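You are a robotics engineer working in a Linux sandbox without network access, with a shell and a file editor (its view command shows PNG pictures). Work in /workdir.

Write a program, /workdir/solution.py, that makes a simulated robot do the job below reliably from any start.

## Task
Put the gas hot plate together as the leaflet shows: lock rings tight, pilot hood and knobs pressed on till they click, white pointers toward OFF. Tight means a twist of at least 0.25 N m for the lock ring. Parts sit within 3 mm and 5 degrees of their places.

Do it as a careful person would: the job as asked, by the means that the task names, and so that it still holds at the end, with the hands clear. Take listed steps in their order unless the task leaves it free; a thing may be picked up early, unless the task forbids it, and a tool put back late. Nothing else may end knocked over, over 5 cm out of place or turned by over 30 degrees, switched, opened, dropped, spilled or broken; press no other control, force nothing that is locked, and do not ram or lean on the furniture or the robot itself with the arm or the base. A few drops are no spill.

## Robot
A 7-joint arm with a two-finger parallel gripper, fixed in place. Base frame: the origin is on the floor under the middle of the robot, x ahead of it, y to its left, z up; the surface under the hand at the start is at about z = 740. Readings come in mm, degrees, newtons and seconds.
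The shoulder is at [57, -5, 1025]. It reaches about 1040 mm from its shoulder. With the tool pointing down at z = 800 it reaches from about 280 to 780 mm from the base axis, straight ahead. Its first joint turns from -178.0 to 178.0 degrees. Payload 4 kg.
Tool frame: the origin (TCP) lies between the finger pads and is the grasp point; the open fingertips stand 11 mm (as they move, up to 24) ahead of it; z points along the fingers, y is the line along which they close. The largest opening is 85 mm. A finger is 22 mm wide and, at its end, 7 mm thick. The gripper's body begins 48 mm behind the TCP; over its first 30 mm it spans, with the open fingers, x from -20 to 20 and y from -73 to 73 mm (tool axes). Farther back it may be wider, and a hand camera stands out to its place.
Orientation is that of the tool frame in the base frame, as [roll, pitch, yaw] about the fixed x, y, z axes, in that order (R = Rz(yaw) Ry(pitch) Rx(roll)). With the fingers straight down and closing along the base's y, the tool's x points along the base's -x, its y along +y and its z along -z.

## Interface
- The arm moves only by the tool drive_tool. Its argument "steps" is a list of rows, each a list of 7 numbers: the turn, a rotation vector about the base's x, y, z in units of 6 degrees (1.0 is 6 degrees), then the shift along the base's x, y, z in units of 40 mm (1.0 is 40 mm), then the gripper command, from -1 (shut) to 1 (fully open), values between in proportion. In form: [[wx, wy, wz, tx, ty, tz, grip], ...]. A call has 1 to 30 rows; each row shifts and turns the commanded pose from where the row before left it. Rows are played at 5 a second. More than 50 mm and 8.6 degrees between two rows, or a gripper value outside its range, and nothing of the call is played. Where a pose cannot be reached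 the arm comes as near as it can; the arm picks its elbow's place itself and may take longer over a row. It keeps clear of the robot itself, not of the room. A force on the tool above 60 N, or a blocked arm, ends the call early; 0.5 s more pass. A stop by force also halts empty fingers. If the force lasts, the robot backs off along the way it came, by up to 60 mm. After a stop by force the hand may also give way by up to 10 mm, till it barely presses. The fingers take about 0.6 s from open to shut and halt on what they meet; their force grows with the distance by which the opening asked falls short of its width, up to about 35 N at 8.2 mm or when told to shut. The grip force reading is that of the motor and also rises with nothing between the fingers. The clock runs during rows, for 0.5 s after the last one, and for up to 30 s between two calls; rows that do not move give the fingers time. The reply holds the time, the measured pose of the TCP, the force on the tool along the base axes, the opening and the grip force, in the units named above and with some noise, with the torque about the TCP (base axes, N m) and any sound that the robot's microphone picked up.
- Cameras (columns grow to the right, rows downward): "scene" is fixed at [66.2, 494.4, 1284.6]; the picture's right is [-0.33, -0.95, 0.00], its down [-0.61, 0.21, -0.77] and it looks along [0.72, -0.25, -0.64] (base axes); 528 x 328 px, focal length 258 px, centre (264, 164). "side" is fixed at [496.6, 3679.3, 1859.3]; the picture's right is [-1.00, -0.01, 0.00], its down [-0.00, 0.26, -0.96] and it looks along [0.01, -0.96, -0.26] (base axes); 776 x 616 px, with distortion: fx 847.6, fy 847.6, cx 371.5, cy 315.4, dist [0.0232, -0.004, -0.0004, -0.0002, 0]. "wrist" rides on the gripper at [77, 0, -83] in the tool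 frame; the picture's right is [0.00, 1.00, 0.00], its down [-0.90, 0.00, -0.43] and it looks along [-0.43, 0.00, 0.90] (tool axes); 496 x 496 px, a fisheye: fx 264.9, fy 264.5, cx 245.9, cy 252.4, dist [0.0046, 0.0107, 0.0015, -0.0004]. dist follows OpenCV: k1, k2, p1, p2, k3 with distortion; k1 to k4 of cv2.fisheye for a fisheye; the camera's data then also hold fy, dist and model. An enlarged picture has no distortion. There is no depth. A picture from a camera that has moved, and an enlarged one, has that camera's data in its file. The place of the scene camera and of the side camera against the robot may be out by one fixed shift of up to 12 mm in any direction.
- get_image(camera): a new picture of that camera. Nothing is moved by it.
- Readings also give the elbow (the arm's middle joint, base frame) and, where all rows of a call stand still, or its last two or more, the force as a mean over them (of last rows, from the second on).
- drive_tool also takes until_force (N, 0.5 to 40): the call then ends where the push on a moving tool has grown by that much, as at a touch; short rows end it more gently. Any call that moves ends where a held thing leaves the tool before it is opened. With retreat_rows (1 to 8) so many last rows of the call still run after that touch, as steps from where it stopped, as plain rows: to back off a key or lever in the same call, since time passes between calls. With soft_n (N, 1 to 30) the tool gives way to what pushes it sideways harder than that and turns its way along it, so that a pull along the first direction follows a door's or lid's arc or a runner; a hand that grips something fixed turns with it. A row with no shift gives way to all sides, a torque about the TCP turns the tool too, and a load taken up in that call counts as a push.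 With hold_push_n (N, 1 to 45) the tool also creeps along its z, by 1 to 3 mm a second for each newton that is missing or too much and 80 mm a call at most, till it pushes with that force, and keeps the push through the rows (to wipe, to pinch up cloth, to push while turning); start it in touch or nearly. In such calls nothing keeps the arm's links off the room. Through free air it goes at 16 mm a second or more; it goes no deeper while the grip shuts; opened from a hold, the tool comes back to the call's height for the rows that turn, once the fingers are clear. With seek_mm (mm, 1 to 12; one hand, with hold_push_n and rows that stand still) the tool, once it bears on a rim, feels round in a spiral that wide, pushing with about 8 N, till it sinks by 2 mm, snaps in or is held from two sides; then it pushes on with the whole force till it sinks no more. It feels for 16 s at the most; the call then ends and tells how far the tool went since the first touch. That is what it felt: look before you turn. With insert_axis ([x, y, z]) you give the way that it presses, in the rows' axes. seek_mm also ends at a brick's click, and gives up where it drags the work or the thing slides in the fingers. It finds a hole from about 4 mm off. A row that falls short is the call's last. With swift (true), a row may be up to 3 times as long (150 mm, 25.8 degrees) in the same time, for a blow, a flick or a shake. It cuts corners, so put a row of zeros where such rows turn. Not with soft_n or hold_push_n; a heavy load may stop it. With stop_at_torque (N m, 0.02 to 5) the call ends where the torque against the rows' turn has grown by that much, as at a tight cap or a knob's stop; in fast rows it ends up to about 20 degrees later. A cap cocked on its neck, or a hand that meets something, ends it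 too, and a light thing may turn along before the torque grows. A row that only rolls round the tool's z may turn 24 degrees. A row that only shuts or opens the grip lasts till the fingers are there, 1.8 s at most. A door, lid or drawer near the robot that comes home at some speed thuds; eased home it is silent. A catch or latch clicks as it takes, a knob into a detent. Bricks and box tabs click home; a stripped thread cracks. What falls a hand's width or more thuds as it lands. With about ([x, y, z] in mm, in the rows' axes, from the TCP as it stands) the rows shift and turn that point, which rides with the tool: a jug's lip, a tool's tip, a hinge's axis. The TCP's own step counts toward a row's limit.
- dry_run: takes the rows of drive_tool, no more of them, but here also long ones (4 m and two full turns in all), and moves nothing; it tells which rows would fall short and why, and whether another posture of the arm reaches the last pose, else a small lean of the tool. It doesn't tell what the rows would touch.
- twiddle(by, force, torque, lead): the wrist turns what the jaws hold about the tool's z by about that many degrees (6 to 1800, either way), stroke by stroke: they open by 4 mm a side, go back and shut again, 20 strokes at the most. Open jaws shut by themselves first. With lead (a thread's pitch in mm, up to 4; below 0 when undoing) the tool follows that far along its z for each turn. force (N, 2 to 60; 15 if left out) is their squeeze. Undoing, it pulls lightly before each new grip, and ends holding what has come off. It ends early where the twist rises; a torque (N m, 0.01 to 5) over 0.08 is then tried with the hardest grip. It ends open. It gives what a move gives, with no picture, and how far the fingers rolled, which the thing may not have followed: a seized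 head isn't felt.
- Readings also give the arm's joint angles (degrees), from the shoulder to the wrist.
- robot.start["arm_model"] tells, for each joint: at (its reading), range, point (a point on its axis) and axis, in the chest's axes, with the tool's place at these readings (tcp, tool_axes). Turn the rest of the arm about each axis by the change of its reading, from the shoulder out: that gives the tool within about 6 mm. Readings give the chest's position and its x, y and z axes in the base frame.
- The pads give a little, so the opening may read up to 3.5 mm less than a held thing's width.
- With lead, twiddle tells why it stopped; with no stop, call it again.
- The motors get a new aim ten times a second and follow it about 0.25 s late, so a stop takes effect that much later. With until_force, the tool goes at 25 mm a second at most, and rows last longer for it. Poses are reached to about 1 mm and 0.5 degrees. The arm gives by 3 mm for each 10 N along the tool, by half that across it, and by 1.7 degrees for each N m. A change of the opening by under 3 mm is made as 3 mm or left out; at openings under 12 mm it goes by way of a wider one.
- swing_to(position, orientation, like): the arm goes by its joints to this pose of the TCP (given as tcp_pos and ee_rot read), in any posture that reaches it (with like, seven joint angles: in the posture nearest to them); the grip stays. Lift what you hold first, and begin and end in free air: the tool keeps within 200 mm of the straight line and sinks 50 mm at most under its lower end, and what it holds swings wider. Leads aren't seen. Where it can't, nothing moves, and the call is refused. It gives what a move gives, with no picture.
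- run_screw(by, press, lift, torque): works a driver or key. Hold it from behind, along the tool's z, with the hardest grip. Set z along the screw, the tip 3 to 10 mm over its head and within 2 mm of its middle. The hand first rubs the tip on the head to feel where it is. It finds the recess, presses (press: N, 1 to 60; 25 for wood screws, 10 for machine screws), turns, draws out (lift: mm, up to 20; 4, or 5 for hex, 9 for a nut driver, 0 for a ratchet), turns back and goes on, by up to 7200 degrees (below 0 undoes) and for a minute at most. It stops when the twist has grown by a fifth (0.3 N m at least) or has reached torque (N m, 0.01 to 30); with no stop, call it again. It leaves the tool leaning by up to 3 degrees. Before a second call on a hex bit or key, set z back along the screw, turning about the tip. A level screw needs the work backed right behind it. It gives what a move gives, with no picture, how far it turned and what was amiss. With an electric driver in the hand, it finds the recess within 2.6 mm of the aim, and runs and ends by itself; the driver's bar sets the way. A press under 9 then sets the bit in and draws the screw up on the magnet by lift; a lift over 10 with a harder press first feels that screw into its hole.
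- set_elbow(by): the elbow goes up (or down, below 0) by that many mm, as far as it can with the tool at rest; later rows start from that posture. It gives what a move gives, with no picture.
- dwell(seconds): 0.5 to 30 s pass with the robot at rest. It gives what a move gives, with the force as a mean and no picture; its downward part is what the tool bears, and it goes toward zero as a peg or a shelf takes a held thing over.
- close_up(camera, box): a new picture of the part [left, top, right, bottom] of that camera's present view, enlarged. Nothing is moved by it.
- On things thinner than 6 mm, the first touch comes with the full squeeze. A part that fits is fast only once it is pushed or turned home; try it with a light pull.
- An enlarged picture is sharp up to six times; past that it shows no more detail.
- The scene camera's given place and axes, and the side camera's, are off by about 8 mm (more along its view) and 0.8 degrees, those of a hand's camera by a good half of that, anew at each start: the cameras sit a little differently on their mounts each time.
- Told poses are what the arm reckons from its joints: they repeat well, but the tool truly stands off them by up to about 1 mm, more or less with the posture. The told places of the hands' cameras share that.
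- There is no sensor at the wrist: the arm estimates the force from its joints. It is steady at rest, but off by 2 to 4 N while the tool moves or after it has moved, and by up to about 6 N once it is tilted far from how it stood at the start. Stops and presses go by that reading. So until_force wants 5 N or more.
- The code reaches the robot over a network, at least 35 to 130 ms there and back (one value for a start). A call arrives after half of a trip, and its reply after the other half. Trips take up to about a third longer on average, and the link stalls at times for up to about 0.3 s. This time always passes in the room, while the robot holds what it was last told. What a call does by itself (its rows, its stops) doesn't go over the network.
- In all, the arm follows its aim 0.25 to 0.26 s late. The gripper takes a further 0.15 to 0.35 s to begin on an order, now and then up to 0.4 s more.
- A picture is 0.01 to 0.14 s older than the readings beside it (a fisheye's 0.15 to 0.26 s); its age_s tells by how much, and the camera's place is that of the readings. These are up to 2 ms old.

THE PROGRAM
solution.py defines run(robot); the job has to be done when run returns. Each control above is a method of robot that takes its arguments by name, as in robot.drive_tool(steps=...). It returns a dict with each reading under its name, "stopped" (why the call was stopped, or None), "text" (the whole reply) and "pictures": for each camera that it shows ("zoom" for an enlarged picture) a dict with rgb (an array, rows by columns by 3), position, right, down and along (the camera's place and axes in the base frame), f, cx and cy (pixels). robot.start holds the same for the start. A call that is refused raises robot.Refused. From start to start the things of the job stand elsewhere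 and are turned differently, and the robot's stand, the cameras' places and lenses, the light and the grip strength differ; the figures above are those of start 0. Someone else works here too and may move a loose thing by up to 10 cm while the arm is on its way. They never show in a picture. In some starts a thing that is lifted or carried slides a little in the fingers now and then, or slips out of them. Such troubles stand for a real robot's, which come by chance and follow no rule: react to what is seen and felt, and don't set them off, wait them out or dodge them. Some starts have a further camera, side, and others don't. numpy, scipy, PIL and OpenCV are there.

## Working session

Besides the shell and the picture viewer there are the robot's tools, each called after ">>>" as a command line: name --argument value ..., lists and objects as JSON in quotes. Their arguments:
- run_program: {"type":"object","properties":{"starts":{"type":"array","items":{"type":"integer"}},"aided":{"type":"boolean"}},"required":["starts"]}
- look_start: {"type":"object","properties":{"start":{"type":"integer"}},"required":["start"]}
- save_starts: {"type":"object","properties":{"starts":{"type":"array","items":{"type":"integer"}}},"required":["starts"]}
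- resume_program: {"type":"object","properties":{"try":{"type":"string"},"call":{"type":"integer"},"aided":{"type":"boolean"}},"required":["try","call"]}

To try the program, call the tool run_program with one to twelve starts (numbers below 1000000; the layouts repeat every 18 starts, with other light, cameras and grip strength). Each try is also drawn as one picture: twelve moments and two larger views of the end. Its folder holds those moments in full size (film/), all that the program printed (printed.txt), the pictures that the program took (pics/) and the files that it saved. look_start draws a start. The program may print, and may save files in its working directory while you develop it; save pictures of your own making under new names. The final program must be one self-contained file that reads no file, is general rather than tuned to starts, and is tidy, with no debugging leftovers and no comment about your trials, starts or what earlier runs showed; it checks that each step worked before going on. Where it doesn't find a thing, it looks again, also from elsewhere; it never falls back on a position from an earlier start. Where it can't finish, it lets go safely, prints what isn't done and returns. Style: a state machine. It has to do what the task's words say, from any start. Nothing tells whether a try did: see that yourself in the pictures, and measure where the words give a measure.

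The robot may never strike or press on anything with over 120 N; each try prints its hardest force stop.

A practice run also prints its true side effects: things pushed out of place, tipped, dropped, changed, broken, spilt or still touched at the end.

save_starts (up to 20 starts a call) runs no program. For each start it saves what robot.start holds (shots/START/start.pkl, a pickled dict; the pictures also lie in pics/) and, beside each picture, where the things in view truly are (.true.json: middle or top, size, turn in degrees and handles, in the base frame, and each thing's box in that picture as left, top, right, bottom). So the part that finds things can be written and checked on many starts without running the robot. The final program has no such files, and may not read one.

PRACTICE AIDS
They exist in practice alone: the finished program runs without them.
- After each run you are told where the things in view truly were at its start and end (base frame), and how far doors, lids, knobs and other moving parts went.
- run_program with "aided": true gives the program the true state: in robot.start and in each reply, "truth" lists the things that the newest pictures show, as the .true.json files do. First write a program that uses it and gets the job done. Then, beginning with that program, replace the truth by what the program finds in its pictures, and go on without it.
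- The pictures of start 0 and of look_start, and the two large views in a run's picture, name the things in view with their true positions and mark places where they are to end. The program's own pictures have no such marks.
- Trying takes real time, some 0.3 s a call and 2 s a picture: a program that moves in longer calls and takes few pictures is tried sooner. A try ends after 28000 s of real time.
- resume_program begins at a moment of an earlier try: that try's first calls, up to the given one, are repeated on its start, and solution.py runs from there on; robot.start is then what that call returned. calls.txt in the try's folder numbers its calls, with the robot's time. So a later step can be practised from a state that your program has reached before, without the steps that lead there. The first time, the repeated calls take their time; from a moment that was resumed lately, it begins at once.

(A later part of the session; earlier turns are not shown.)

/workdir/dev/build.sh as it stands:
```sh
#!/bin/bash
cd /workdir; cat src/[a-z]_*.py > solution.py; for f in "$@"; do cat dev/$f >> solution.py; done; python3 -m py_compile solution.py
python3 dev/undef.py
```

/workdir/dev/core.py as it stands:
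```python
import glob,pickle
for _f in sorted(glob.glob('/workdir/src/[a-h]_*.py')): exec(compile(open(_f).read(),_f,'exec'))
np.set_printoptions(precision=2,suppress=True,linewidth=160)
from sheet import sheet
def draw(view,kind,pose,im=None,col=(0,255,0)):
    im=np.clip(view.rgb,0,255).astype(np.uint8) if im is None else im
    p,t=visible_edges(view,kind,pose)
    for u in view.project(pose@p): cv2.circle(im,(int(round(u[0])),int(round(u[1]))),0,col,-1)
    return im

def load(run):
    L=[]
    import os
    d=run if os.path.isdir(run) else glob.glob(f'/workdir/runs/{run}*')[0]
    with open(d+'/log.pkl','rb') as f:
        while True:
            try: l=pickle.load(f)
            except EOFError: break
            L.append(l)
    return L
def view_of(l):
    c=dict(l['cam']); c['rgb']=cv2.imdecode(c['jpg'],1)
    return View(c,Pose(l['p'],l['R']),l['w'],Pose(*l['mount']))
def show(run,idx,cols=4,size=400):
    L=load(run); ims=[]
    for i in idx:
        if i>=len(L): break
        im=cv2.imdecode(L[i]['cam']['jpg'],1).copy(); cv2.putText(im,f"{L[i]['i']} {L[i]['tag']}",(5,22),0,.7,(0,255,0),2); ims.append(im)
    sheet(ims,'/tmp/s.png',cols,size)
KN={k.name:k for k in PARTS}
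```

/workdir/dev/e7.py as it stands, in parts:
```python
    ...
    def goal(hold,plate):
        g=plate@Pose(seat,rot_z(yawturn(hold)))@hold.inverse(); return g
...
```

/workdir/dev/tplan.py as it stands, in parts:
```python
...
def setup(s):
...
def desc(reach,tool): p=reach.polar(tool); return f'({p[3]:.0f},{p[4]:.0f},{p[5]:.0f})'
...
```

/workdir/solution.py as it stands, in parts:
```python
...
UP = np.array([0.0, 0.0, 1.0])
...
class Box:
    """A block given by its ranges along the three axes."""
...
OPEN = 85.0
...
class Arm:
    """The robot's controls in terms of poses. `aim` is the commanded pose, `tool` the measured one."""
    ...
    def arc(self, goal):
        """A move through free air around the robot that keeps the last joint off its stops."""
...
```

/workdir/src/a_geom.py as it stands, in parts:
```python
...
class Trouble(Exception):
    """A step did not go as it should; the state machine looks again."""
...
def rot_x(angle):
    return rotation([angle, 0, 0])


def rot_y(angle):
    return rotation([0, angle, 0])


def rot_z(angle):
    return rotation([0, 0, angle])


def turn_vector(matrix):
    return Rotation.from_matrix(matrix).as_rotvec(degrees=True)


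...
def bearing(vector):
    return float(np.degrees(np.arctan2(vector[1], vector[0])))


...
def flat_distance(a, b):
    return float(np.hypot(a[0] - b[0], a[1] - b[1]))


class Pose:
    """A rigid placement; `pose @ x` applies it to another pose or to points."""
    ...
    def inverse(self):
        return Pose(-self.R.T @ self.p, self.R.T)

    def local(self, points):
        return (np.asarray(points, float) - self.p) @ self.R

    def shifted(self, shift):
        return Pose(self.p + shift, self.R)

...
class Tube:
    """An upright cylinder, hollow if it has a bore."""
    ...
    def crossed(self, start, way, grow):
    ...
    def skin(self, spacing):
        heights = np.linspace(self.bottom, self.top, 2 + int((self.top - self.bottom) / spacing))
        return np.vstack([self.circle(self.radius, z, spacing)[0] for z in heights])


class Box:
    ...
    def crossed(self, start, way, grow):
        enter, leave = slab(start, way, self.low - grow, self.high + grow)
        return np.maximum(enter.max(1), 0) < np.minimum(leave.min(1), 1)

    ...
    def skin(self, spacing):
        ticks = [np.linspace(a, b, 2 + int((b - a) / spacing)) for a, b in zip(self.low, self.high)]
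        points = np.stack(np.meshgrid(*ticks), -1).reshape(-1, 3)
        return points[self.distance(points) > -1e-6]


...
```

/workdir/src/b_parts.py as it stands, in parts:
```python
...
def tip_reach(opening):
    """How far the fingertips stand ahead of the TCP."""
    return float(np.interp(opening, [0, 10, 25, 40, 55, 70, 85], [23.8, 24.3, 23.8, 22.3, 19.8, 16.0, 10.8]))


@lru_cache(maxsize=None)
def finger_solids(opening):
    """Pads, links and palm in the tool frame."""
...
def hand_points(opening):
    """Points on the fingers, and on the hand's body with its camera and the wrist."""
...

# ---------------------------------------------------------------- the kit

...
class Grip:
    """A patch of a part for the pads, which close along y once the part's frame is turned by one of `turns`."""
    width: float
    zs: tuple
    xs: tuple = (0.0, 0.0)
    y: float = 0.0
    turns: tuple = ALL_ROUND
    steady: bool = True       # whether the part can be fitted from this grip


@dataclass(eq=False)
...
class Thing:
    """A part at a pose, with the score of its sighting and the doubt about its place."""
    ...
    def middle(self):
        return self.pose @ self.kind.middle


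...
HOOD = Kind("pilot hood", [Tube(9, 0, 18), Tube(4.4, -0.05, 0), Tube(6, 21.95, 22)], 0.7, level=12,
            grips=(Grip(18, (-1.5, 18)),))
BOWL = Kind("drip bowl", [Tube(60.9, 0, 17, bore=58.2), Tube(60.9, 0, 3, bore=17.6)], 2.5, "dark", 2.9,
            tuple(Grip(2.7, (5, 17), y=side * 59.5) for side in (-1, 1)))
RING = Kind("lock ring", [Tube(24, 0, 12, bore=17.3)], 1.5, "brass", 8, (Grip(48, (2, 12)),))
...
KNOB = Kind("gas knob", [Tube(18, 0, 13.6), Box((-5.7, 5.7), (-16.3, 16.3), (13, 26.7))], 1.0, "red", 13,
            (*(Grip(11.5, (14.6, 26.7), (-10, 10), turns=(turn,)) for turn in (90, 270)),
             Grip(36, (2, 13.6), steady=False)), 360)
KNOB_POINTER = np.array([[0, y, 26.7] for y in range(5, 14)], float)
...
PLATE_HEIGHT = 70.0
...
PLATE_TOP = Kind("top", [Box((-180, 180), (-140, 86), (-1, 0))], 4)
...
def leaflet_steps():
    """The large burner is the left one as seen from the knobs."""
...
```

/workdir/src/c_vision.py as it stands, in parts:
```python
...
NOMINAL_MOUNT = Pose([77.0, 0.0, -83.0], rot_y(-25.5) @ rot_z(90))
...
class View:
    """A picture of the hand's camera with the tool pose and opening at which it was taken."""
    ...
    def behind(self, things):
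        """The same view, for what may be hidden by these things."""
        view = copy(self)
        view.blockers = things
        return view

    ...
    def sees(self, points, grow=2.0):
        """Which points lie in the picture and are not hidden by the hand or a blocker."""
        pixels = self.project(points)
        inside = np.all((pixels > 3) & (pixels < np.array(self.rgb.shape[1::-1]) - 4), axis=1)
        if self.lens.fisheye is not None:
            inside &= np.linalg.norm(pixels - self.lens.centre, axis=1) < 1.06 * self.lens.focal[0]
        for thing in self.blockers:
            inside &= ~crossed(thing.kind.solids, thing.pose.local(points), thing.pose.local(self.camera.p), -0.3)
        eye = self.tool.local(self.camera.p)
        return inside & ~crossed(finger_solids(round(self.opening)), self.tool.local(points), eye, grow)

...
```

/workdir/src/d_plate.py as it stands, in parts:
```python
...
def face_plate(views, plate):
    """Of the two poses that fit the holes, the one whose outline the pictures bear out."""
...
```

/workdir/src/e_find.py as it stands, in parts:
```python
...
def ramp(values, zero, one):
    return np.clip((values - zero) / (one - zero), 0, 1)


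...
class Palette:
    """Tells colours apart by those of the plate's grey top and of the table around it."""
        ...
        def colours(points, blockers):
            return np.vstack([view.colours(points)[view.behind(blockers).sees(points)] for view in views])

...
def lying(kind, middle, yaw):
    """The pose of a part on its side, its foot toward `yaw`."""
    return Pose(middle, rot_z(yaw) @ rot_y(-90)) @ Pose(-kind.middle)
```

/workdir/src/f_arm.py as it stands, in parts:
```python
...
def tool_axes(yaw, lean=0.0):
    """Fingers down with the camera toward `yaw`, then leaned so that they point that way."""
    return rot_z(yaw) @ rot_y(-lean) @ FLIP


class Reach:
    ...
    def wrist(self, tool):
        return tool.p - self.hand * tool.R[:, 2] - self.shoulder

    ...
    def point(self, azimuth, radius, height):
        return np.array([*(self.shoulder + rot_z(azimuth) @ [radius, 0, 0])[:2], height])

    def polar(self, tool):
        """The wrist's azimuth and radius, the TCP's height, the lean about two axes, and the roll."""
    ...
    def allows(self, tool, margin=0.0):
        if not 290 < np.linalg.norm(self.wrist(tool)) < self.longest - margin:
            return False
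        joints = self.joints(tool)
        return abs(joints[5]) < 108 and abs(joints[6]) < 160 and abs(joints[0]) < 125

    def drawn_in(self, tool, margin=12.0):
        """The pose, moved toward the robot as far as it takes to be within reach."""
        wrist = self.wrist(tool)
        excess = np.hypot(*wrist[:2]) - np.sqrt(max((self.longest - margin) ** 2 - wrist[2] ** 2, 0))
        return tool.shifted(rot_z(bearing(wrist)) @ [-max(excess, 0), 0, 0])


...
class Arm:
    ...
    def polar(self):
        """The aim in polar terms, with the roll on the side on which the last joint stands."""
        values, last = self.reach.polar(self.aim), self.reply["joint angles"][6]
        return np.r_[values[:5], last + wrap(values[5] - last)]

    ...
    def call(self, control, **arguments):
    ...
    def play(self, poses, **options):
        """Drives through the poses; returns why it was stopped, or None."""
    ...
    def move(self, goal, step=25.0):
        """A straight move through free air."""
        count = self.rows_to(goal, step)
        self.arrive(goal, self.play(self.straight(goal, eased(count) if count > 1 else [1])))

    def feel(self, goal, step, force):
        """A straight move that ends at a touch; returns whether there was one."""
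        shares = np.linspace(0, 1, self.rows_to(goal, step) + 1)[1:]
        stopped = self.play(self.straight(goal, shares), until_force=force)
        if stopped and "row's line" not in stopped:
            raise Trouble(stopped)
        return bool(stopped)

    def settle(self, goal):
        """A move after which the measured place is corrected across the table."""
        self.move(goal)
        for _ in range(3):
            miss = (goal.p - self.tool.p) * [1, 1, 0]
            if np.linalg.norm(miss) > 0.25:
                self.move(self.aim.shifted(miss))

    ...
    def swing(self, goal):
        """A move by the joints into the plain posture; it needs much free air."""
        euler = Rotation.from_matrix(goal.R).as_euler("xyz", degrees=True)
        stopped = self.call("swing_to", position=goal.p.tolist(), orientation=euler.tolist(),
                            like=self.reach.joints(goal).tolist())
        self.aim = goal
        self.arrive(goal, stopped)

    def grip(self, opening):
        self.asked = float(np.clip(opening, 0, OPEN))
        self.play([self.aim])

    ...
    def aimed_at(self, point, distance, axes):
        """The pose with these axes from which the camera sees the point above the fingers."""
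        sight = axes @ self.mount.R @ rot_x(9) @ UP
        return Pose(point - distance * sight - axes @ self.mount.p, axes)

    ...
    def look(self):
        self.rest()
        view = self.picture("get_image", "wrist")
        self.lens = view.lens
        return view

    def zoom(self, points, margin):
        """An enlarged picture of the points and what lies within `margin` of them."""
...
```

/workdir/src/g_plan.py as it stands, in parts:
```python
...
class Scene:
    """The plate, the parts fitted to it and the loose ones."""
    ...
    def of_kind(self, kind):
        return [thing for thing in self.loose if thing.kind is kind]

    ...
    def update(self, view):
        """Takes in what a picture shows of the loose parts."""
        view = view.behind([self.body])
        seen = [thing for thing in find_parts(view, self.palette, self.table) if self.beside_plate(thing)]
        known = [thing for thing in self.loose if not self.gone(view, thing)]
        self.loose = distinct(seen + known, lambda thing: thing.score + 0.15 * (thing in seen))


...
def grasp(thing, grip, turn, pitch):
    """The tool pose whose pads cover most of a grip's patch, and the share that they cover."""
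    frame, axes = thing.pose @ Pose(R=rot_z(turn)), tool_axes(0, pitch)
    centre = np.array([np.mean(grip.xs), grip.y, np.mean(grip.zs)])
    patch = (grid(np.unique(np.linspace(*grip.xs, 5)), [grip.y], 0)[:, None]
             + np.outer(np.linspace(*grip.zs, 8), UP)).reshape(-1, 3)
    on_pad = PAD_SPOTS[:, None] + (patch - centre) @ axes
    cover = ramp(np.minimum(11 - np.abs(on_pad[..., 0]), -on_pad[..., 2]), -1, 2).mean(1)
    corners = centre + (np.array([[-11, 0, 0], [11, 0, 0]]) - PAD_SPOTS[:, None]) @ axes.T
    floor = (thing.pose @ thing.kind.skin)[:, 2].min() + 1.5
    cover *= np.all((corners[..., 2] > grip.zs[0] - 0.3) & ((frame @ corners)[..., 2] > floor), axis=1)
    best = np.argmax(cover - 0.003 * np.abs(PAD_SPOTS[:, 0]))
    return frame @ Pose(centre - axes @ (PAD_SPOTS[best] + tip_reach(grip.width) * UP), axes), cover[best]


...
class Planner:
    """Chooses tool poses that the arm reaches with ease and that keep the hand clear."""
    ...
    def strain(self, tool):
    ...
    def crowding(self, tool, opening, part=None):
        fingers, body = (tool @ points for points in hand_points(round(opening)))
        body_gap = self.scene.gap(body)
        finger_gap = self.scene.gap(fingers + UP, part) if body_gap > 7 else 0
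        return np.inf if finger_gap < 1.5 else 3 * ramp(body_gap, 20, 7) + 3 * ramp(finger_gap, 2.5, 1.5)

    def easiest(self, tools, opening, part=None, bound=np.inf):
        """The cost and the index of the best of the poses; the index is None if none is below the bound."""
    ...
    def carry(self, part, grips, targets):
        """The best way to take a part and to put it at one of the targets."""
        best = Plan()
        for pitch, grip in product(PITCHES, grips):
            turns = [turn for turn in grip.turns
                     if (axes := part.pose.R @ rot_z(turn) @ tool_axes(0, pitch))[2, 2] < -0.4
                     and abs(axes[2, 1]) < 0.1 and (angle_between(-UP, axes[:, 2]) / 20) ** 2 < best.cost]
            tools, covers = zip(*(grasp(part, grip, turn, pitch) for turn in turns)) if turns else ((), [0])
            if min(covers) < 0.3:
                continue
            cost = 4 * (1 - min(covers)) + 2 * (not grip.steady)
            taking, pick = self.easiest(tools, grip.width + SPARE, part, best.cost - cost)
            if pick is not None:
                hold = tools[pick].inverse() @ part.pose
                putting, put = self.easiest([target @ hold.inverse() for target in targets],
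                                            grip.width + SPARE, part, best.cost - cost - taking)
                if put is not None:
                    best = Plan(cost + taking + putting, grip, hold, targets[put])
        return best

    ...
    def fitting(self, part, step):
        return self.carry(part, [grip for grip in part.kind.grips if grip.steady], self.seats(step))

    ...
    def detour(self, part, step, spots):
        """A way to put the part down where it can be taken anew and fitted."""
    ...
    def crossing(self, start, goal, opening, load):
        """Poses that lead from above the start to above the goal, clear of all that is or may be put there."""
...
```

```bash
cd /workdir && cat > /tmp/t.py <<'E'
import sys; sys.path.insert(0,'/workdir/dev')
from tplan import *
sc,reach=setup(int(sys.argv[1])); P=Planner(sc,reach); part=sc.of_kind(HOOD)[0]; g=HOOD.grips[0]
print(sc.plate.local(part.middle), [ (t.kind.name,round(flat_distance(t.middle,part.middle))) for t in sc.loose if flat_distance(t.middle,part.middle)<200])
for turn in (0,180):
  for pitch in range(-150,151,10):
    a=part.pose.R@rot_z(turn)@tool_axes(0,pitch)
    if a[2,2]>-.4: continue
    tool,c=grasp(part,g,turn,pitch); f,b=(tool@x for x in hand_points(34))
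    print(turn,pitch,desc(reach,tool),'cover %.2f strain %.1f body %.1f fing %.1f'%(c,P.strain(tool),sc.gap(b),sc.gap(f+UP,part)),'wrist %.0f'%np.linalg.norm(reach.wrist(tool)))
E
python3 /tmp/t.py 0
```

```text
[-254.6    52.94  -61.  ] [('pan grate', 129), ('pilot hood', 0)]
0 -150 (-49,-34,125) cover 0.71 strain 13.4 body -22.8 fing 3.1 wrist 563
0 -140 (-40,-30,127) cover 0.61 strain 9.8 body -4.3 fing 3.2 wrist 574
0 -130 (-30,-26,130) cover 0.62 strain 7.0 body -3.3 fing 3.4 wrist 595
0 -120 (-22,-21,134) cover 0.71 strain 5.0 body -3.4 fing 3.5 wrist 627
0 -110 (-14,-15,137) cover 0.88 strain 3.6 body -3.2 fing 4.0 wrist 663
0 -100 (-6,-8,140) cover 0.95 strain 3.1 body -1.8 fing 3.8 wrist 706
0 -90 (-0,-0,143) cover 0.93 strain inf body -4.3 fing 4.1 wrist 751
0 -80 (6,8,145) cover 0.89 strain inf body -3.5 fing 3.9 wrist 798
0 -70 (11,17,147) cover 0.83 strain inf body -3.8 fing 3.8 wrist 843
0 -60 (15,26,149) cover 0.59 strain inf body -4.1 fing 3.7 wrist 887
0 -50 (20,35,151) cover 0.54 strain inf body -40.1 fing 3.7 wrist 927
0 -40 (24,44,152) cover 0.53 strain inf body -78.5 fing 4.0 wrist 964
0 -30 (27,53,153) cover 0.60 strain inf body -78.7 fing 3.3 wrist 996
180 30 (27,53,-27) cover 0.60 strain inf body -78.7 fing 3.3 wrist 996
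180 40 (24,44,-28) cover 0.53 strain inf body -78.5 fing 4.0 wrist 964
180 50 (20,35,-29) cover 0.54 strain inf body -42.5 fing 3.7 wrist 927
180 60 (15,26,-31) cover 0.59 strain inf body -24.0 fing 3.7 wrist 887
180 70 (11,17,-33) cover 0.83 strain inf body -3.8 fing 3.8 wrist 843
180 80 (6,8,-35) cover 0.89 strain inf body -3.5 fing 3.9 wrist 798
180 90 (-0,0,-37) cover 0.93 strain inf body -4.3 fing 4.1 wrist 751
180 100 (-6,-8,-40) cover 0.95 strain 0.5 body -1.8 fing 3.8 wrist 706
180 110 (-14,-15,-43) cover 0.88 strain 1.2 body -3.2 fing 4.0 wrist 663
180 120 (-22,-21,-46) cover 0.71 strain 2.8 body -3.4 fing 3.5 wrist 627
180 130 (-30,-26,-50) cover 0.62 strain 5.1 body -3.3 fing 3.4 wrist 595
180 140 (-40,-30,-53) cover 0.61 strain 8.1 body -4.3 fing 3.2 wrist 574
180 150 (-49,-34,-55) cover 0.71 strain 11.7 body -5.9 fing 3.1 wrist 563
```

```bash
cd /workdir && python3 - <<'E'
p='src/b_parts.py'; s=open(p).read()
a=s.index('@lru_cache(maxsize=None)\ndef finger_solids'); b=s.index('# ---------------------------------------------------------------- the kit')
s=s[:a]+'''def mirrored(blocks):
    return [Box((-wide, wide), side * np.array(ys), zs) for wide, ys, zs in blocks for side in (-1, 1)]


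@lru_cache(maxsize=None)
def gripper_solids(opening):
    """The fingers, and the links with the palm, in the tool frame."""
    tip, half = tip_reach(opening), opening / 2
    fingers = mirrored([(11, (half, half + 7), (tip - 38, tip)), (9, (half + 7, half + 13.5), (tip - 38, tip - 7))])
    elbow = 61.5 + opening / 12
    links = mirrored([(19, (max(half - 2, 0), half + 22), (tip - 44, tip - 35)),
                      (19, (max(half - 2, 0), half + 32), (tip - 57, tip - 44)),
                      (19, (min(half, 12), max(half + 32, (half + 32 + elbow) / 2)), (tip - 70, tip - 57)),
                      (19, (min(half, 12), max(half + 32, elbow)), (-95, tip - 70))])
    return fingers, links + [Box((-20, 20), (-38, 38), (-90, -48))]


@lru_cache(maxsize=None)
def hand_points(opening):
    """Points on the fingers, and on the hand's body with its camera and the wrist."""
    fingers, links = gripper_solids(opening)
    body = [Tube(40, -180, -85), Tube(48, -360, -180), Box((-58, -38), (-19, 19), (-135, -88)),
            Box((62, 98), (-16, 16), (-122, -78)), Box((30, 84), (-48, 48), (-176, -130))]
    return (np.vstack([solid.skin(6) for solid in fingers]),
            np.vstack([solid.skin(12) for solid in links] + [solid.skin(18) for solid in body]))


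'''+s[b:]
s=s.replace('''    """A patch of a part for the pads, which close along y once the part's frame is turned by one of `turns`."""''','''    """A patch of a part for the pads, which close along y of `frame` once that is turned by one of `turns`."""''')
s=s.replace('''    steady: bool = True       # whether the part can be fitted from this grip
''','''    steady: bool = True       # whether the part can be fitted from this grip
    frame: Pose = Pose()
''')
s=s.replace('''            grips=(Grip(18, (-1.5, 18)),))''','''            grips=(Grip(18, (-1.5, 18)),
                   Grip(22, (-7.5, 6), y=11, turns=(0,), steady=False, frame=Pose(R=rot_x(90) @ rot_y(90))),
                   Grip(22, (-7.5, 6), y=-11, turns=(180,), steady=False, frame=Pose(R=rot_x(90) @ rot_y(90)))))''')
s=s.replace('''                   Grip(22, (-7.5, 6), y=11, turns=(0,), steady=False, frame=Pose(R=rot_x(90) @ rot_y(90))),
                   Grip(22, (-7.5, 6), y=-11, turns=(180,), steady=False, frame=Pose(R=rot_x(90) @ rot_y(90)))))''','''                   Grip(22, (-7.5, 6), turns=(0, 180), steady=False, frame=Pose(11 * UP, rot_x(90) @ rot_y(90)))))''')
open(p,'w').write(s)
p='src/c_vision.py'; s=open(p).read()
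s=s.replace('''        eye = self.tool.local(self.camera.p)
        return inside & ~crossed(finger_solids(round(self.opening)), self.tool.local(points), eye, grow)''','''        fingers, links = gripper_solids(round(self.opening))
        return inside & ~crossed(fingers + links, self.tool.local(points), self.tool.local(self.camera.p), grow)''')
open(p,'w').write(s)
p='src/g_plan.py'; s=open(p).read()
s=s.replace("frame, axes = thing.pose @ Pose(R=rot_z(turn)), tool_axes(0, pitch)","frame, axes = thing.pose @ grip.frame @ Pose(R=rot_z(turn)), tool_axes(0, pitch)")
s=s.replace("part.pose.R @ rot_z(turn) @ tool_axes(0, pitch))","part.pose.R @ grip.frame.R @ tool_axes(turn, pitch))")
s=s.replace("if body_gap > 7 else 0","if body_gap > 5 else 0").replace("3 * ramp(body_gap, 20, 7)","4 * ramp(body_gap, 18, 5) ** 2")
open(p,'w').write(s)
E
python3 -c "
import sys; sys.path.insert(0,'dev')
from core import *
print(HOOD.grips[1].frame.R, [len(x) for x in hand_points(30)])"; (timeout 570 python3 dev/tplan.py "range(0,9)" 4 > /tmp/a.txt &  timeout 570 python3 dev/tplan.py "range(9,18)" 4 > /tmp/b.txt; wait); cat /tmp/a.txt /tmp/b.txt
```

```text
[[ 0.  0.  1.]
 [ 1.  0. -0.]
 [-0.  1.  0.]] [384, 1211]
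0 5s hood ASIDE4(13,-8,58)(-2,-15,-7) 14.0(39,10,-76)(-0,-50,-1)z879 | grate 5.1(15,-13,48)(-4,-20,-11)z934* | knob 1.3(4,-3,49)(-1,-5,-11)z893* | knob 9.6(-9,-18,152)(-3,20,8)z894*
1 3s hood 15.9(23,19,-51)(-29,-53,-29)z877 | knob 0.9(0,-0,-17)(0,-0,-11)z892* | knob 1.7(-4,-9,-22)(2,-10,14)z894*
2 6s hood ASIDE6(-9,-12,-37)(11,-10,48) 14.7(-36,-17,115)(-3,-50,-3)z879 | knob ASIDE8(1,-30,1)(-29,-9,-72) 2.5(0,-0,125)(0,-0,7)z892*
3 5s hood ASIDE4(2,5,-24)(4,4,-45) 14.9(35,-19,-118)(1,-50,1)z879 | grate 3.2(12,-9,52)(-2,-15,-9)z934* | grate 3.2(-11,-10,-47)(3,-15,11)z934* | knob 0.9(0,-0,-49)(0,-0,-9)z892* | knob 0.9(0,-0,-41)(0,-0,11)z892*
4 3s hood 15.2(34,7,-79)(-5,-55,-5)z878 | knob 5.1(13,8,123)(1,-15,5)z924
5 6s hood ASIDE1(-0,-0,5)(-0,-0,83) 13.7(-36,16,66)(-3,-50,-3)z879 | knob ASIDE4(2,-15,7)(-4,-15,-14) 2.1(0,-0,-117)(0,-0,-12)z892
6 6s hood ASIDE0(-0,0,2)(0,0,-8) 15.1(-9,-44,-12)(-44,9,78)z880 | ring 17.9(42,-16,69)(0,-45,0)z887 | knob ASIDE1(0,-0,-16)(0,-0,42) 3.3(0,-0,-138)(0,-0,0)z892
7 7s hood ASIDE1(-0,0,-67)(-0,0,-81) 13.8(36,18,-63)(-10,-49,-12)z879
8 3s hood 17.8(9,23,-21)(-17,-63,-15)z875 | grate 6.4(14,-21,33)(-10,-23,-22)z949 | knob 5.2(-2,5,-155)(-1,-5,-14)z923
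9 7s hood ASIDE3(0,0,-82)(-0,0,-41) 15.1(32,-15,-115)(-1,-55,-1)z878 | grate ASIDE29(-54,-36,-56)(27,-59,25) 1.2(1,-5,16)(-2,-5,-25)z932 | knob 0.8(0,-0,14)(0,-0,-9)z892*
10 3s hood 18.8(19,-16,-131)(-9,-64,-8)z875 | ring 5.9(-3,-30,-7)(2,-30,3)z888 | knob 2.8(-5,-2,112)(-0,5,5)z893*
11 7s hood ASIDE8(19,-6,71)(9,-18,28) 14.5(-40,-6,98)(-5,-50,-6)z879 | knob ASIDE6(-0,-25,-0)(-2,-25,-6) 1.4(0,-0,-94)(0,-0,6)z892
12 3s hood 14.0(-22,28,38)(-0,-55,-0)z878 | knob 1.5(0,-0,-71)(0,-0,11)z892*
13 3s hood 14.6(-4,30,8)(-10,-59,-10)z877 | ring 11.1(-4,-40,-6)(2,-40,3)z887 | grate 5.5(8,-18,25)(7,-19,22)z934* | knob 4.2(0,-0,-148)(0,-0,2)z892
14 14s hood ASIDE7(-20,-4,103)(5,19,-15) 15.4(-27,-42,-33)(-30,26,50)z881 | knob 1.8(0,-0,109)(0,-0,-4)z892*
15 8s hood ASIDE4(0,0,8)(-0,0,61) 16.2(45,-2,87)(-29,34,41)z880 | grate 3.3(-12,-9,-54)(-4,-14,-15)z934* | knob ASIDE1(0,-0,-17)(0,-0,-40) 3.4(0,-0,140)(0,-0,-10)z922
16 6s hood ASIDE0(-0,0,-11)(-0,0,23) 15.6(25,-31,-141)(-7,-49,-8)z879 | grate 3.6(-6,-14,-26)(1,-15,3)z934* | knob 1.0(0,-0,27)(0,-0,-15)z892* | knob ASIDE1(0,-0,-15)(0,-0,36) 3.8(0,-0,-144)(0,-0,3)z892
17 4s hood 16.7(-2,25,5)(8,-64,7)z875 | ring 5.3(-5,-30,-9)(-2,-30,-4)z888 | grate 4.2(9,-18,27)(-8,-18,-23)z949 | grate 2.4(4,-9,25)(-1,-10,-4)z933* | knob ASIDE5(10,1,-82)(-2,10,10) 2.1(0,-0,116)(0,-0,-4)z892
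```

```bash
cd /workdir && python3 - <<'E'
p='src/e_find.py'; s=open(p).read()
s+='''def refit(view, thing, reach, turn=3.0):
    """Fits a thing that rests at a known height, from its pose so far."""
    turns = thing.kind.symmetry or thing.pose.tilt > 45
    return fit_shape(view, thing.kind, thing.pose, [reach, reach, 0.2, 0, 0, turn if turns else 0], reach)


def examine(view, thing, table):
    """The fit of a part on the table of which only the rough place is known."""
    kind, (x, y, _) = thing.kind, thing.middle
    if kind is HOOD:
        guesses = [lying(HOOD, [x, y, table + HOOD.radius], yaw) for yaw in range(0, 360, 30)]
    else:
        yaws = range(0, 180, 20) if kind is KNOB else [thing.pose.yaw]
        guesses = [Pose([x, y, table], rot_z(yaw)) for yaw in yaws]
    fits = [refit(view, Thing(kind, guess), 6, 15) for guess in guesses]
    best = max((refit(view, Thing(kind, fit.pose), 2) for fit in fits), key=lambda fit: fit.support)
    if kind is KNOB:
        best.pose = max((best.pose, best.pose @ Pose(R=rot_z(180))),
                        key=lambda pose: view.colours(pose @ KNOB_POINTER)[:, 1:].mean())
    return best


'''
open(p,'w').write(s)
E
cat > src/h_job.py <<'E'
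# ---------------------------------------------------------------- the job

TABLE = 740.0                 # as the task tells it; the plate's top is then felt
HOVER = 45.0
TOUCH = 8.0                   # N
RING_PITCH = 1.5
MOST_TROUBLES = 24
PECKS = [(0, 0)] + [tuple(rot_z(angle)[:2, 0] * radius) for radius, first in ((1.1, 0), (2.1, 30))
                    for angle in range(first, 360, 60)]


class State(Enum):
    FIND_PLATE = auto()
    CALIBRATE = auto()
    SURVEY = auto()
    CHOOSE = auto()
    LOCATE = auto()
    PICK = auto()
    SET_ASIDE = auto()
    SEAT = auto()
    PRESS = auto()
    TIGHTEN = auto()
    CHECK = auto()
    RECOVER = auto()
    FINISH = auto()
    DONE = auto()


class Job:
    """The state machine: each state is the method of its name, and returns the next state."""

    def __init__(self, robot):
        self.arm = Arm(robot)
        self.reach = self.arm.reach
        self.steps = leaflet_steps()
        self.rough_plate = self.scene = self.planner = None
        self.spots = []           # places where there is known to be table
        self.part = None          # the part that is being worked on
        self.plan = None
        self.aside = False        # whether the plan only sets the part aside
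        self.hold = None          # the part's pose in the tool frame, while it is held
        self.placed = False       # whether the part has been let go on its socket
        self.clicked = False
        self.troubles = 0

    def run(self):
        state = State.FIND_PLATE
        while state is not State.DONE:
            try:
                state = getattr(self, state.name.lower())()
            except Trouble as trouble:
                print(f"{state.name}: {trouble}")
                self.troubles += 1
                if state is State.FINISH:
                    break
                state = State.RECOVER if self.troubles < MOST_TROUBLES else State.FINISH
        print("Not done: " + ", ".join(step.kind.name for step in self.steps) if self.steps
              else "The hot plate is put together.")

    @property
    def step(self):
        return self.steps[0]

    # ------------------------------------------------------------ ways and looks

    def travel(self, goal):
        """Up, across and down to a pose."""
        arm = self.arm
        load = np.empty((0, 3)) if self.hold is None else self.hold @ self.part.kind.skin
        way = self.planner.crossing(arm.polar, goal, max(arm.asked, arm.opening), load)
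        if np.linalg.norm(way[0].p - arm.aim.p) > 1:
            arm.move(way[0])
        for pose in way[1:]:
            arm.arc(pose)
        if np.linalg.norm(goal.p - arm.aim.p) > 0.1:
            arm.move(goal)

    def rise(self, height=HOVER):
        self.arm.move(self.reach.drawn_in(self.arm.aim.shifted(height * UP), 4), 12)

    def overlook(self, point, distance):
        """Goes, with open jaws, where the camera looks down on the point."""
        azimuth = self.reach.azimuth(point)
        tools = [self.arm.aimed_at(point, distance, tool_axes(azimuth, lean) @ rot_z(roll))
                 for lean in range(10, 65, 5) for roll in (0, -40, 40)]
        _, best = self.planner.easiest(tools, OPEN)
        if best is None:
            raise Trouble("there is no pose to look from")
        self.arm.asked = OPEN
        self.travel(tools[best])

    def close_view(self, *things):
        return self.arm.zoom(np.vstack([thing.pose @ thing.kind.skin[::5] for thing in things]), 9)

    def held(self):
        return Thing(self.part.kind, self.arm.tool @ self.hold)

    def refit_hold(self, view):
        """Measures how the part sits in the fingers; returns whether the picture shows it there."""
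        kind, tool = self.part.kind, self.arm.tool
        spread = [3, 0.7, 2, 3 if kind.radius > 50 else 1, 4, 3 if kind.symmetry else 0.5]
        fit = fit_shape(view.behind(self.scene.fitted), kind, tool @ self.hold, spread, 3, tool.R, tool @ (18 * UP))
        if fit.support > 0.4:
            self.hold = tool.inverse() @ fit.pose
        return fit.support > 0.4

    def let_go(self):
        self.part.pose = self.held().pose
        self.hold = None
        self.arm.grip(self.plan.grip.width + SPARE)
        self.rise()

    # ------------------------------------------------------------ finding things

    def find_plate(self):
        start = self.reach.azimuth(self.arm.tool.p) / 2
        for radius, azimuth in product((500, 570), sorted(range(-90, 91, 30), key=lambda a: abs(a - start))):
            self.arm.swing(Pose(self.reach.point(azimuth, radius, TABLE + 290), tool_axes(azimuth, 15)))
            self.rough_plate = find_plate(self.arm.look(), TABLE + PLATE_HEIGHT)
            if self.rough_plate:
                return State.CALIBRATE
        print("The hot plate was not found.")
        return State.FINISH

    def calibrate(self):
        """Measures the camera's mount and the plate's pose from several sides, and feels the plate's top."""
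        arm, azimuth, views = self.arm, self.reach.azimuth(self.rough_plate.p), []
        for roll, lean, distance in (-120, 0, 215), (-60, 15, 240), (0, 0, 200), (60, 15, 240), (120, 0, 215):
            axes = tool_axes(azimuth, lean) @ rot_z(roll)
            arm.arc(self.reach.drawn_in(arm.aimed_at(self.rough_plate.p, distance, axes)))
            views.append(arm.look())
        _, plate = calibrate(views, self.rough_plate, arm.mount, 0.05)
        arm.asked = 20
        touch = Pose(plate.p + rot_z(azimuth) @ [-45, 0, tip_reach(arm.asked)], tool_axes(azimuth))
        arm.arc(self.reach.drawn_in(touch.shifted(60 * UP)))
        arm.move(touch.shifted(14 * UP))
        if not arm.feel(touch.shifted(-14 * UP), 2, 6):
            raise Trouble("the plate's top was not felt")
        plate.p[2] = arm.tool.p[2] - tip_reach(arm.opening)
        self.rise(60)
        arm.mount, plate = calibrate(views, plate, arm.mount, 1)
        plate = face_plate(views, plate)
        self.scene = Scene(plate, Palette(views, plate), self.reach.shoulder)
        self.planner = Planner(self.scene, self.reach)
        return State.SURVEY

    def survey(self):
        """Looks over the table till all parts are known; further from elsewhere if the next one is not."""
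        azimuth, scene = self.reach.azimuth(self.scene.plate.p), self.scene
        needed = Counter(step.kind for step in self.steps)
        self.arm.asked = OPEN
        for rounds in ([(520, 280, 15, range(-44, 45, 22)), (680, 320, 32, range(44, -45, -22))],
                       [(430, 260, 10, range(-75, 76, 30)), (620, 250, 22, range(77, -78, -22))],
                       [(370, 250, 0, range(-60, 61, 30)), (780, 330, 42, (66, 50, 34, -34, -50, -66))]):
            for radius, height, lean, offsets in rounds:
                for offset in offsets:
                    pose = Pose(self.reach.point(azimuth + offset, radius, scene.table + height),
                                tool_axes(azimuth + offset, lean))
                    if self.reach.allows(pose) and np.isfinite(self.planner.crowding(pose, OPEN)):
                        self.travel(pose)
                        scene.update(self.arm.look())
                    if not needed - Counter(thing.kind for thing in scene.loose if thing.score > 0.72):
                        return State.CHOOSE
            if scene.of_kind(self.step.kind):
                return State.CHOOSE
        print(f"The {self.step.kind.name} was not found.")
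        return State.FINISH

    def choose(self):
        self.placed = self.clicked = False
        if not self.steps:
            return State.FINISH
        self.spots += [thing.middle for thing in self.scene.loose if thing.score > 0.8
                       and all(flat_distance(thing.middle, spot) > 40 for spot in self.spots)]
        place = self.scene.plate @ self.step.place
        self.part = min(self.scene.of_kind(self.step.kind), default=None,
                        key=lambda thing: flat_distance(thing.middle, place) - 5000 * min(thing.score, 0.75))
        return State.LOCATE if self.part else State.SURVEY

    def locate(self):
        """Looks at the part and its neighbours from close by, and plans how to take it."""
        scene, expected = self.scene, self.part
        self.overlook(expected.middle, 260 if expected.kind.radius > 50 else 215)
        scene.update(self.arm.look())
        self.part = next((thing for thing in scene.of_kind(expected.kind)
                          if flat_distance(thing.middle, expected.middle) < 45), None)
        if self.part is None:
            return State.CHOOSE
        view = self.close_view(self.part).behind([scene.body])
        fit = examine(view, self.part, scene.table)
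        if fit.support < 0.4:
            scene.loose.remove(self.part)
            raise Trouble(f"what looked like a {expected.kind.name} is none")
        self.part.pose, self.part.doubt = fit.pose, 0.0
        self.plan = self.planner.fitting(self.part, self.step)
        self.aside = self.plan.grip is None
        if self.aside:
            spots = [(a + b) / 2 for a, b in combinations_with_replacement(self.spots, 2)]
            self.plan = self.planner.detour(self.part, self.step, spots)
        if self.plan.grip is None:
            print(f"The {self.part.kind.name} lies where the hand cannot take it.")
            return State.FINISH
        return State.PICK

    # ------------------------------------------------------------ moving a part

    def confirm(self, reach):
        """Checks that the part still lies where it was seen, and measures it anew."""
        fit = refit(self.close_view(self.part).behind([self.scene.body]), self.part, reach)
        if fit.support < 0.4 or flat_distance(fit.pose.p, self.part.pose.p) > 1.5 * reach:
            raise Trouble(f"the {self.part.kind.name} is not where it was")
        self.part.pose = fit.pose

    def pick(self):
        arm, part, plan = self.arm, self.part, self.plan
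        self.travel(self.reach.drawn_in((part.pose @ plan.hold.inverse()).shifted((HOVER + 15) * UP)))
        self.confirm(3)
        grasp = part.pose @ plan.hold.inverse()
        arm.grip(plan.grip.width + SPARE)
        arm.move(grasp.shifted(30 * UP))
        if arm.feel(grasp, 4, TOUCH):
            self.planner.failed.append(grasp)
            raise Trouble("the fingers met something")
        self.confirm(2)
        arm.grip(0)
        if not -4.5 < arm.opening - plan.grip.width < 3.5:
            raise Trouble(f"the jaws closed to {arm.opening:.0f} mm")
        self.hold = plan.hold
        self.scene.loose.remove(part)
        self.rise()
        if not self.refit_hold(self.close_view(self.held())):
            self.planner.failed.append(grasp)
            raise Trouble(f"the {part.kind.name} does not sit well in the fingers")
        return State.SET_ASIDE if self.aside else State.SEAT

    def set_aside(self):
        arm = self.arm
        tool = self.plan.target @ self.hold.inverse()
        self.travel(self.reach.drawn_in(tool.shifted(HOVER * UP)))
        arm.move(tool.shifted(12 * UP))
        arm.feel(tool.shifted(-1.5 * UP), 2, 5)
        self.let_go()
        self.scene.loose.append(self.part)
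        return State.LOCATE

    def align(self):
        """From above the socket, measures both it and the held part; returns the part's pose when seated."""
        arm, step, target = self.arm, self.step, self.plan.target
        self.travel(self.reach.drawn_in((target @ self.hold.inverse()).shifted((step.entry + 26) * UP), 4))
        socket = Thing(step.socket, self.scene.plate @ Pose(step.place))
        view = self.close_view(self.held(), socket)
        if not self.refit_hold(view):
            raise Trouble(f"the {step.kind.name} has shifted in the fingers")
        fit = refit(view.behind([self.held()]), socket, 1.5, 0)
        return target.shifted((fit.pose.p - socket.pose.p) * [1, 1, 0]) if fit.support > 0.4 else target

    def seat(self):
        """Lowers the part onto its socket; where it bears on a rim, tries again a little to the side."""
        arm, step = self.arm, self.step
        for count, offset in enumerate(PECKS):
            if count % 4 == 0:
                target = self.align()
            tool = (target @ self.hold.inverse()).shifted([*offset, 0])
            arm.settle(tool.shifted((step.entry + 3) * UP))
            arm.feel(tool.shifted(-3 * UP), 2, TOUCH)
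            if self.held().pose.p[2] - target.p[2] < step.slack:
                break
            arm.move(arm.aim.shifted((tool.p[2] + step.entry + 3 - arm.aim.p[2]) * UP), 8)
        else:
            raise Trouble(f"the {step.kind.name} does not go onto its place")
        if step.clicks:
            self.clicked = self.push(26)
        self.let_go()
        self.placed = True
        return self.fastening()

    # ------------------------------------------------------------ making a part fast

    def fastening(self):
        if self.step.clicks and not self.clicked:
            return State.PRESS
        return State.TIGHTEN if self.step.kind is RING else State.CHECK

    def push(self, force):
        """Pushes straight down from a light touch; returns whether something clicked."""
        arm = self.arm
        arm.heard, level = "", arm.aim.p[2]
        while "snap" not in arm.heard and arm.reply["ft_force"][2] < force and level - arm.aim.p[2] < force / 2:
            arm.play([arm.aim.shifted(-depth * UP) for depth in (0.7, 1.4)])
        arm.play([Pose([*arm.aim.p[:2], arm.tool.p[2]], arm.aim.R)])
        return "snap" in arm.heard

    def upright(self, point, opening, leans):
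        """The easiest pose with the fingertips at the point."""
        azimuth = self.reach.azimuth(point)
        tools = [Pose(point, tool_axes(azimuth, lean) @ rot_z(roll)) @ Pose(-tip_reach(opening) * UP)
                 for lean in leans for roll in (0, -45, 45, -90, 90)]
        _, best = self.planner.easiest(tools, opening)
        if best is None:
            raise Trouble("the fitted part is out of reach")
        return tools[best]

    def press(self):
        """Presses on the part's top with shut fingers."""
        arm, top = self.arm, self.part.kind.skin[:, 2].max()
        tool = self.upright(self.plan.target @ (top * UP), 0, range(0, 25, 4))
        arm.asked = 0
        self.travel(self.reach.drawn_in(tool.shifted(30 * UP), 4))
        arm.settle(tool.shifted(12 * UP))
        if not arm.feel(tool.shifted(-4 * UP), 2, TOUCH):
            raise Trouble(f"the {self.part.kind.name} is not on its place")
        self.clicked = self.push(38)
        self.rise()
        return State.CHECK

    def tighten(self):
        """Screws the ring down with the hand on the post's axis, till the twist rises."""
        arm, target = self.arm, self.plan.target
        tips = np.array([*target.p[:2], max(self.part.pose.p[2] + 1.5, target.p[2] + 2.5)])
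        azimuth, opening = self.reach.azimuth(tips), 2 * RING.radius + SPARE
        tools = (Pose(tips, tool_axes(azimuth, lean)) @ Pose(-tip_reach(2 * RING.radius) * UP) for lean in range(9))
        tool = next((tool for tool in tools if self.reach.allows(tool, 2)), None)
        if tool is None:
            raise Trouble("the post is out of reach")
        arm.asked = opening
        self.travel(self.reach.drawn_in(tool.shifted(35 * UP), 4))
        arm.settle(self.reach.drawn_in(tool.shifted(16 * UP), 0))
        if arm.feel(arm.aim.shifted(tool.p - arm.tool.p), 3, TOUCH):
            raise Trouble("the fingers met something")
        arm.heard = ""
        for _ in range(5):
            if not arm.call("twiddle", by=720, force=15, torque=0.45, lead=RING_PITCH) is None:
                break
        arm.aim, arm.asked = arm.tool, arm.opening
        tight = "rose to the torque" in arm.heard
        self.rise()
        if not tight:
            raise Trouble("the ring did not come tight")
        return State.CHECK

    def check(self):
        """Looks whether the part sits on its place."""
        step, target = self.step, self.plan.target
        self.overlook(target @ step.kind.middle, 260 if step.kind.radius > 50 else 190)
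        view = self.close_view(Thing(step.kind, target)).behind(self.scene.fitted)
        fit = fit_shape(view, step.kind, target, [1.5, 1.5, 3, 3, 3, 4 if step.kind.symmetry else 0], 3)
        self.scene.fitted.append(Thing(step.kind, target))
        self.steps.pop(0)
        return State.CHOOSE

    # ------------------------------------------------------------ after a trouble, and the end

    def recover(self):
        arm = self.arm
        if self.scene is None:
            self.rise(60)
            return State.FIND_PLATE
        if self.hold is not None:
            self.part.pose = Pose([*self.held().middle[:2], self.scene.table])
            self.scene.loose.append(self.part)
            self.hold = None
        arm.grip(arm.opening + SPARE)
        self.rise()
        return self.fastening() if self.placed else State.CHOOSE

    def finish(self):
        """Leaves the hand high and drawn back."""
        if self.scene:
            azimuth = self.reach.azimuth(self.scene.plate.p)
            self.travel(Pose(self.reach.point(azimuth, 420, self.scene.table + 280), tool_axes(azimuth)))
        return State.DONE


def run(robot):
    Job(robot).run()
E
cat > dev/dbg.py <<'E'


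# ---- development hooks
import pickle, time, traceback
_out=open('out.txt','w'); _log=[]; _tag=['']; _truth={}; _job=[None]
np.set_printoptions(precision=2,suppress=True,linewidth=200)
def log(*a): print(*a,file=_out,flush=True)
_SKIP=('clock','tcp_pos','ee_rot','ft_force','ft_torque','width','gripper_force','joint angles','elbow','chest position','chest axes',"joints allow a turn about the tool's z of",'mean force')
_call=Arm.call; _n=[0]; _calls=open('trace.txt','w')
def _dcall(self,control,**a):
    r=_call(self,control,**a); l=self.reply; _n[0]+=1
    opt={k:v for k,v in a.items() if k not in('steps','camera','position','orientation','like','seconds')}
    extra=[x.split('; the commanded')[0] for x in l['text'].split('\n') if x.split(':')[0] not in _SKIP and 'times; it has' not in x]
    self.line_=' '.join(str(v) for v in (f'#{_n[0]}',control,len(a.get('steps',[])) or '',opt or '',l.get('clock'),l.get('tcp_pos'),l.get('ee_rot'),'F',l.get('ft_force'),'T',l.get('ft_torque'),'w',l.get('width'),l.get('gripper_force'),*extra))
    print(self.line_,'q',l.get('joint angles'),file=_calls,flush=True)
    if control=='twiddle' or any('changed by as much' not in x for x in extra): log('     ',f'#{_n[0]}',control,l.get('tcp_pos'),'F',l.get('ft_force'),'w',l.get('width'),*extra)
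    return r
Arm.call=_dcall
def _dpicture(self,control,name,**a):
    l=getattr(self.robot,control)(camera='wrist',**a); _n[0]+=1
    print(f'#{_n[0]} {control} pic {len(_log)}',_tag[0],file=_calls,flush=True)
    c=dict(l['pictures'][name]); c['jpg']=cv2.imencode('.png',c.pop('rgb'))[1]; _truth['now']=l.get('truth'); j=_job[0]
    st=None
    if j is not None and j.scene is not None:
        T=lambda ts:[(t.kind.name,t.pose.p,t.pose.R,t.score) for t in ts]
        st=dict(plate=(j.scene.plate.p,j.scene.plate.R),loose=T(j.scene.loose),fitted=T(j.scene.fitted),part=T([j.part])[0] if j.part else None,hold=(j.hold.p,j.hold.R) if j.hold is not None else None,left=len(j.steps),
                target=(j.plan.target.p,j.plan.target.R) if j.plan and j.plan.grip else None,pal=dict(j.scene.palette.__dict__))
    with open('log.pkl','ab') as f: pickle.dump(dict(n=_n[0],i=len(_log),tag=_tag[0],cam=c,p=self.tool.p,R=self.tool.R,w=self.opening,mount=(self.mount.p,self.mount.R),truth=l.get('truth'),st=st),f)
    _log.append(_n[0])
    return View(l['pictures'][name],self.tool,self.opening,self.mount)
Arm.picture=_dpicture
def P_(p): return f'{p.p} yaw {p.yaw:.1f} tilt {p.tilt:.1f}'
def _D(reach,tool): p=reach.polar(tool); return f'({p[3]:.0f},{p[4]:.0f},{p[5]:.0f})'
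def _wrap_state(name):
    f=getattr(Job,name)
    def g(self):
        _job[0]=self; _tag[0]=name+' '+(self.step.kind.name.split()[-1] if self.steps else '')
        if name!='choose': log(f'{name.upper()} {self.step.kind.name if self.steps else ""} #{_n[0]} t={self.arm.reply.get("clock")}')
        try: r=f(self)
        except Trouble as t: log('   TROUBLE',t,'|',self.arm.line_ if hasattr(self.arm,'line_') else ''); raise
        except Exception: log(traceback.format_exc()); raise
        if name=='calibrate': log('   plate',P_(self.scene.plate),'mount',self.arm.mount.p-NOMINAL_MOUNT.p,turn_vector(self.arm.mount.R@NOMINAL_MOUNT.R.T))
        if name=='survey': log('   loose',[(t.kind.name.split()[-1],round(t.score,2)) for t in self.scene.loose])
        if r is State.PICK: p=self.plan; log('   plan','ASIDE'*self.aside,f'{p.cost:.1f} w{p.grip.width}',_D(self.reach,self.part.pose@p.hold.inverse()),_D(self.reach,p.target@p.hold.inverse()))
        return r
    setattr(Job,name,g)
for _s in State:
    if _s is not State.DONE: _wrap_state(_s.name.lower())
def _true(kind,pose):
    ts=[t for t in _truth.get('now') or [] if t['name']==kind.name]
    if not ts: return ''
    m=pose@kind.middle; t=min(ts,key=lambda t:np.linalg.norm(m-t['centre']))
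    return f"err {np.round(m-t['centre'],1)} true yaw {t['yaw']} tilt {t['tilt']} foot {t['foot_top_z'][0]}"
_fit=fit_shape; _quiet=[0]
def fit_shape(view,kind,guess,*a,**k):
    f=_fit(view,kind,guess,*a,**k)
    if not _quiet[0] and kind is not PLATE_TOP: log(f'   pic {len(_log)-1} {kind.name.split()[-1]} s{f.support:.2f} n{f.count} d',f.pose@kind.middle-guess@kind.middle,'turn',np.round(turn_vector(f.pose.R@guess.R.T),1),f'tilt {f.pose.tilt:.1f}',_true(kind,f.pose))
    return f
_examine=examine
def examine(view,thing,*a):
    _quiet[0]=1
    try: f=_examine(view,thing,*a)
    finally: _quiet[0]=0
    k=f.pose; log(f'   pic {len(_log)-1} examine s{f.support:.2f} n{f.count} d',(k@thing.kind.middle-thing.middle)[:2],f'yaw {bearing(-k.R[:,2]) if k.tilt>45 else k.yaw:.1f}',_true(thing.kind,k))
    return f
_feel=Arm.feel
def _dfeel(self,goal,*a):
    r=_feel(self,goal,*a); j=_job[0]
    if _tag[0][:4]!='pick' or r: log('   feel',r,'left',self.tool.p-goal.p,'F',self.reply['ft_force'],('above seat %.1f'%(j.held().pose.p[2]-j.plan.target.p[2])) if j.hold is not None else '')
    return r
Arm.feel=_dfeel
E
dev/build.sh dbg.py
```

```text
(no output)
```

>>> run_program --starts '[1]' --aided true

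```text
start 1: the program ran to its end; ended at 1022 s after 681 calls; force stops 0; side effects: none; picture: runs/012_start1/film.png
truly, at the start (base frame, mm): gas hot plate middle [602.0, -4.0, 786.0], turned -90.0 degrees; drip bowl middle [398.0, 301.0, 748.0], turned 89.0 degrees; large burner head middle [420.0, -179.0, 752.0], turned -96.0 degrees; large burner cap middle [519.0, 258.0, 747.0], turned -52.0 degrees; pan grate middle [673.0, 320.0, 771.0], turned 23.0 degrees; drip bowl middle [481.0, -289.0, 748.0], turned -91.0 degrees; small burner head middle [429.0, 417.0, 752.0], turned 1.0 degrees; small burner cap middle [419.0, -8.0, 747.0], turned -147.0 degrees; pan grate middle [677.0, -329.0, 771.0], turned -165.0 degrees; lock ring middle [475.0, 488.0, 746.0], turned 114.0 degrees; gas knob middle [573.0, 472.0, 753.0], turned -64.0 degrees; lock ring middle [430.0, -440.0, 746.0], turned -44.0 degrees; gas knob middle [624.0, -491.0, 753.0], turned -151.0 degrees; pilot hood middle [400.0, -71.0, 749.0], turned 96.0 degrees
truly, at the end (base frame, mm): gas hot plate middle [602.0, -4.0, 786.0], turned -90.0 degrees; drip bowl middle [621.0, -95.0, 818.0], turned 42.0 degrees; large burner head middle [621.0, 88.0, 832.0], turned -64.0 degrees; large burner cap middle [621.0, 88.0, 844.0], turned -81.0 degrees; pan grate middle [621.0, 88.0, 833.0], turned 0.0 degrees; drip bowl middle [621.0, 89.0, 818.0], turned -16.0 degrees; small burner head middle [620.0, -96.0, 832.0], turned -59.0 degrees; small burner cap middle [620.0, -96.0, 844.0], turned -162.0 degrees; pan grate middle [621.0, -96.0, 833.0], turned 180.0 degrees; lock ring middle [621.0, 88.0, 819.0], turned 43.0 degrees; gas knob middle [509.0, 89.0, 827.0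], turned -90.0 degrees; lock ring middle [620.0, -96.0, 819.0], turned -28.0 degrees; gas knob middle [508.0, -95.0, 827.0], turned -89.0 degrees; pilot hood middle [620.0, -4.0, 825.0], turned 169.0 degrees
PICK: stopped in row 6: the held thing left the tool; the commanded pose is now the measured one
PICK: the lock ring is not where it was
The hot plate is put together.
```

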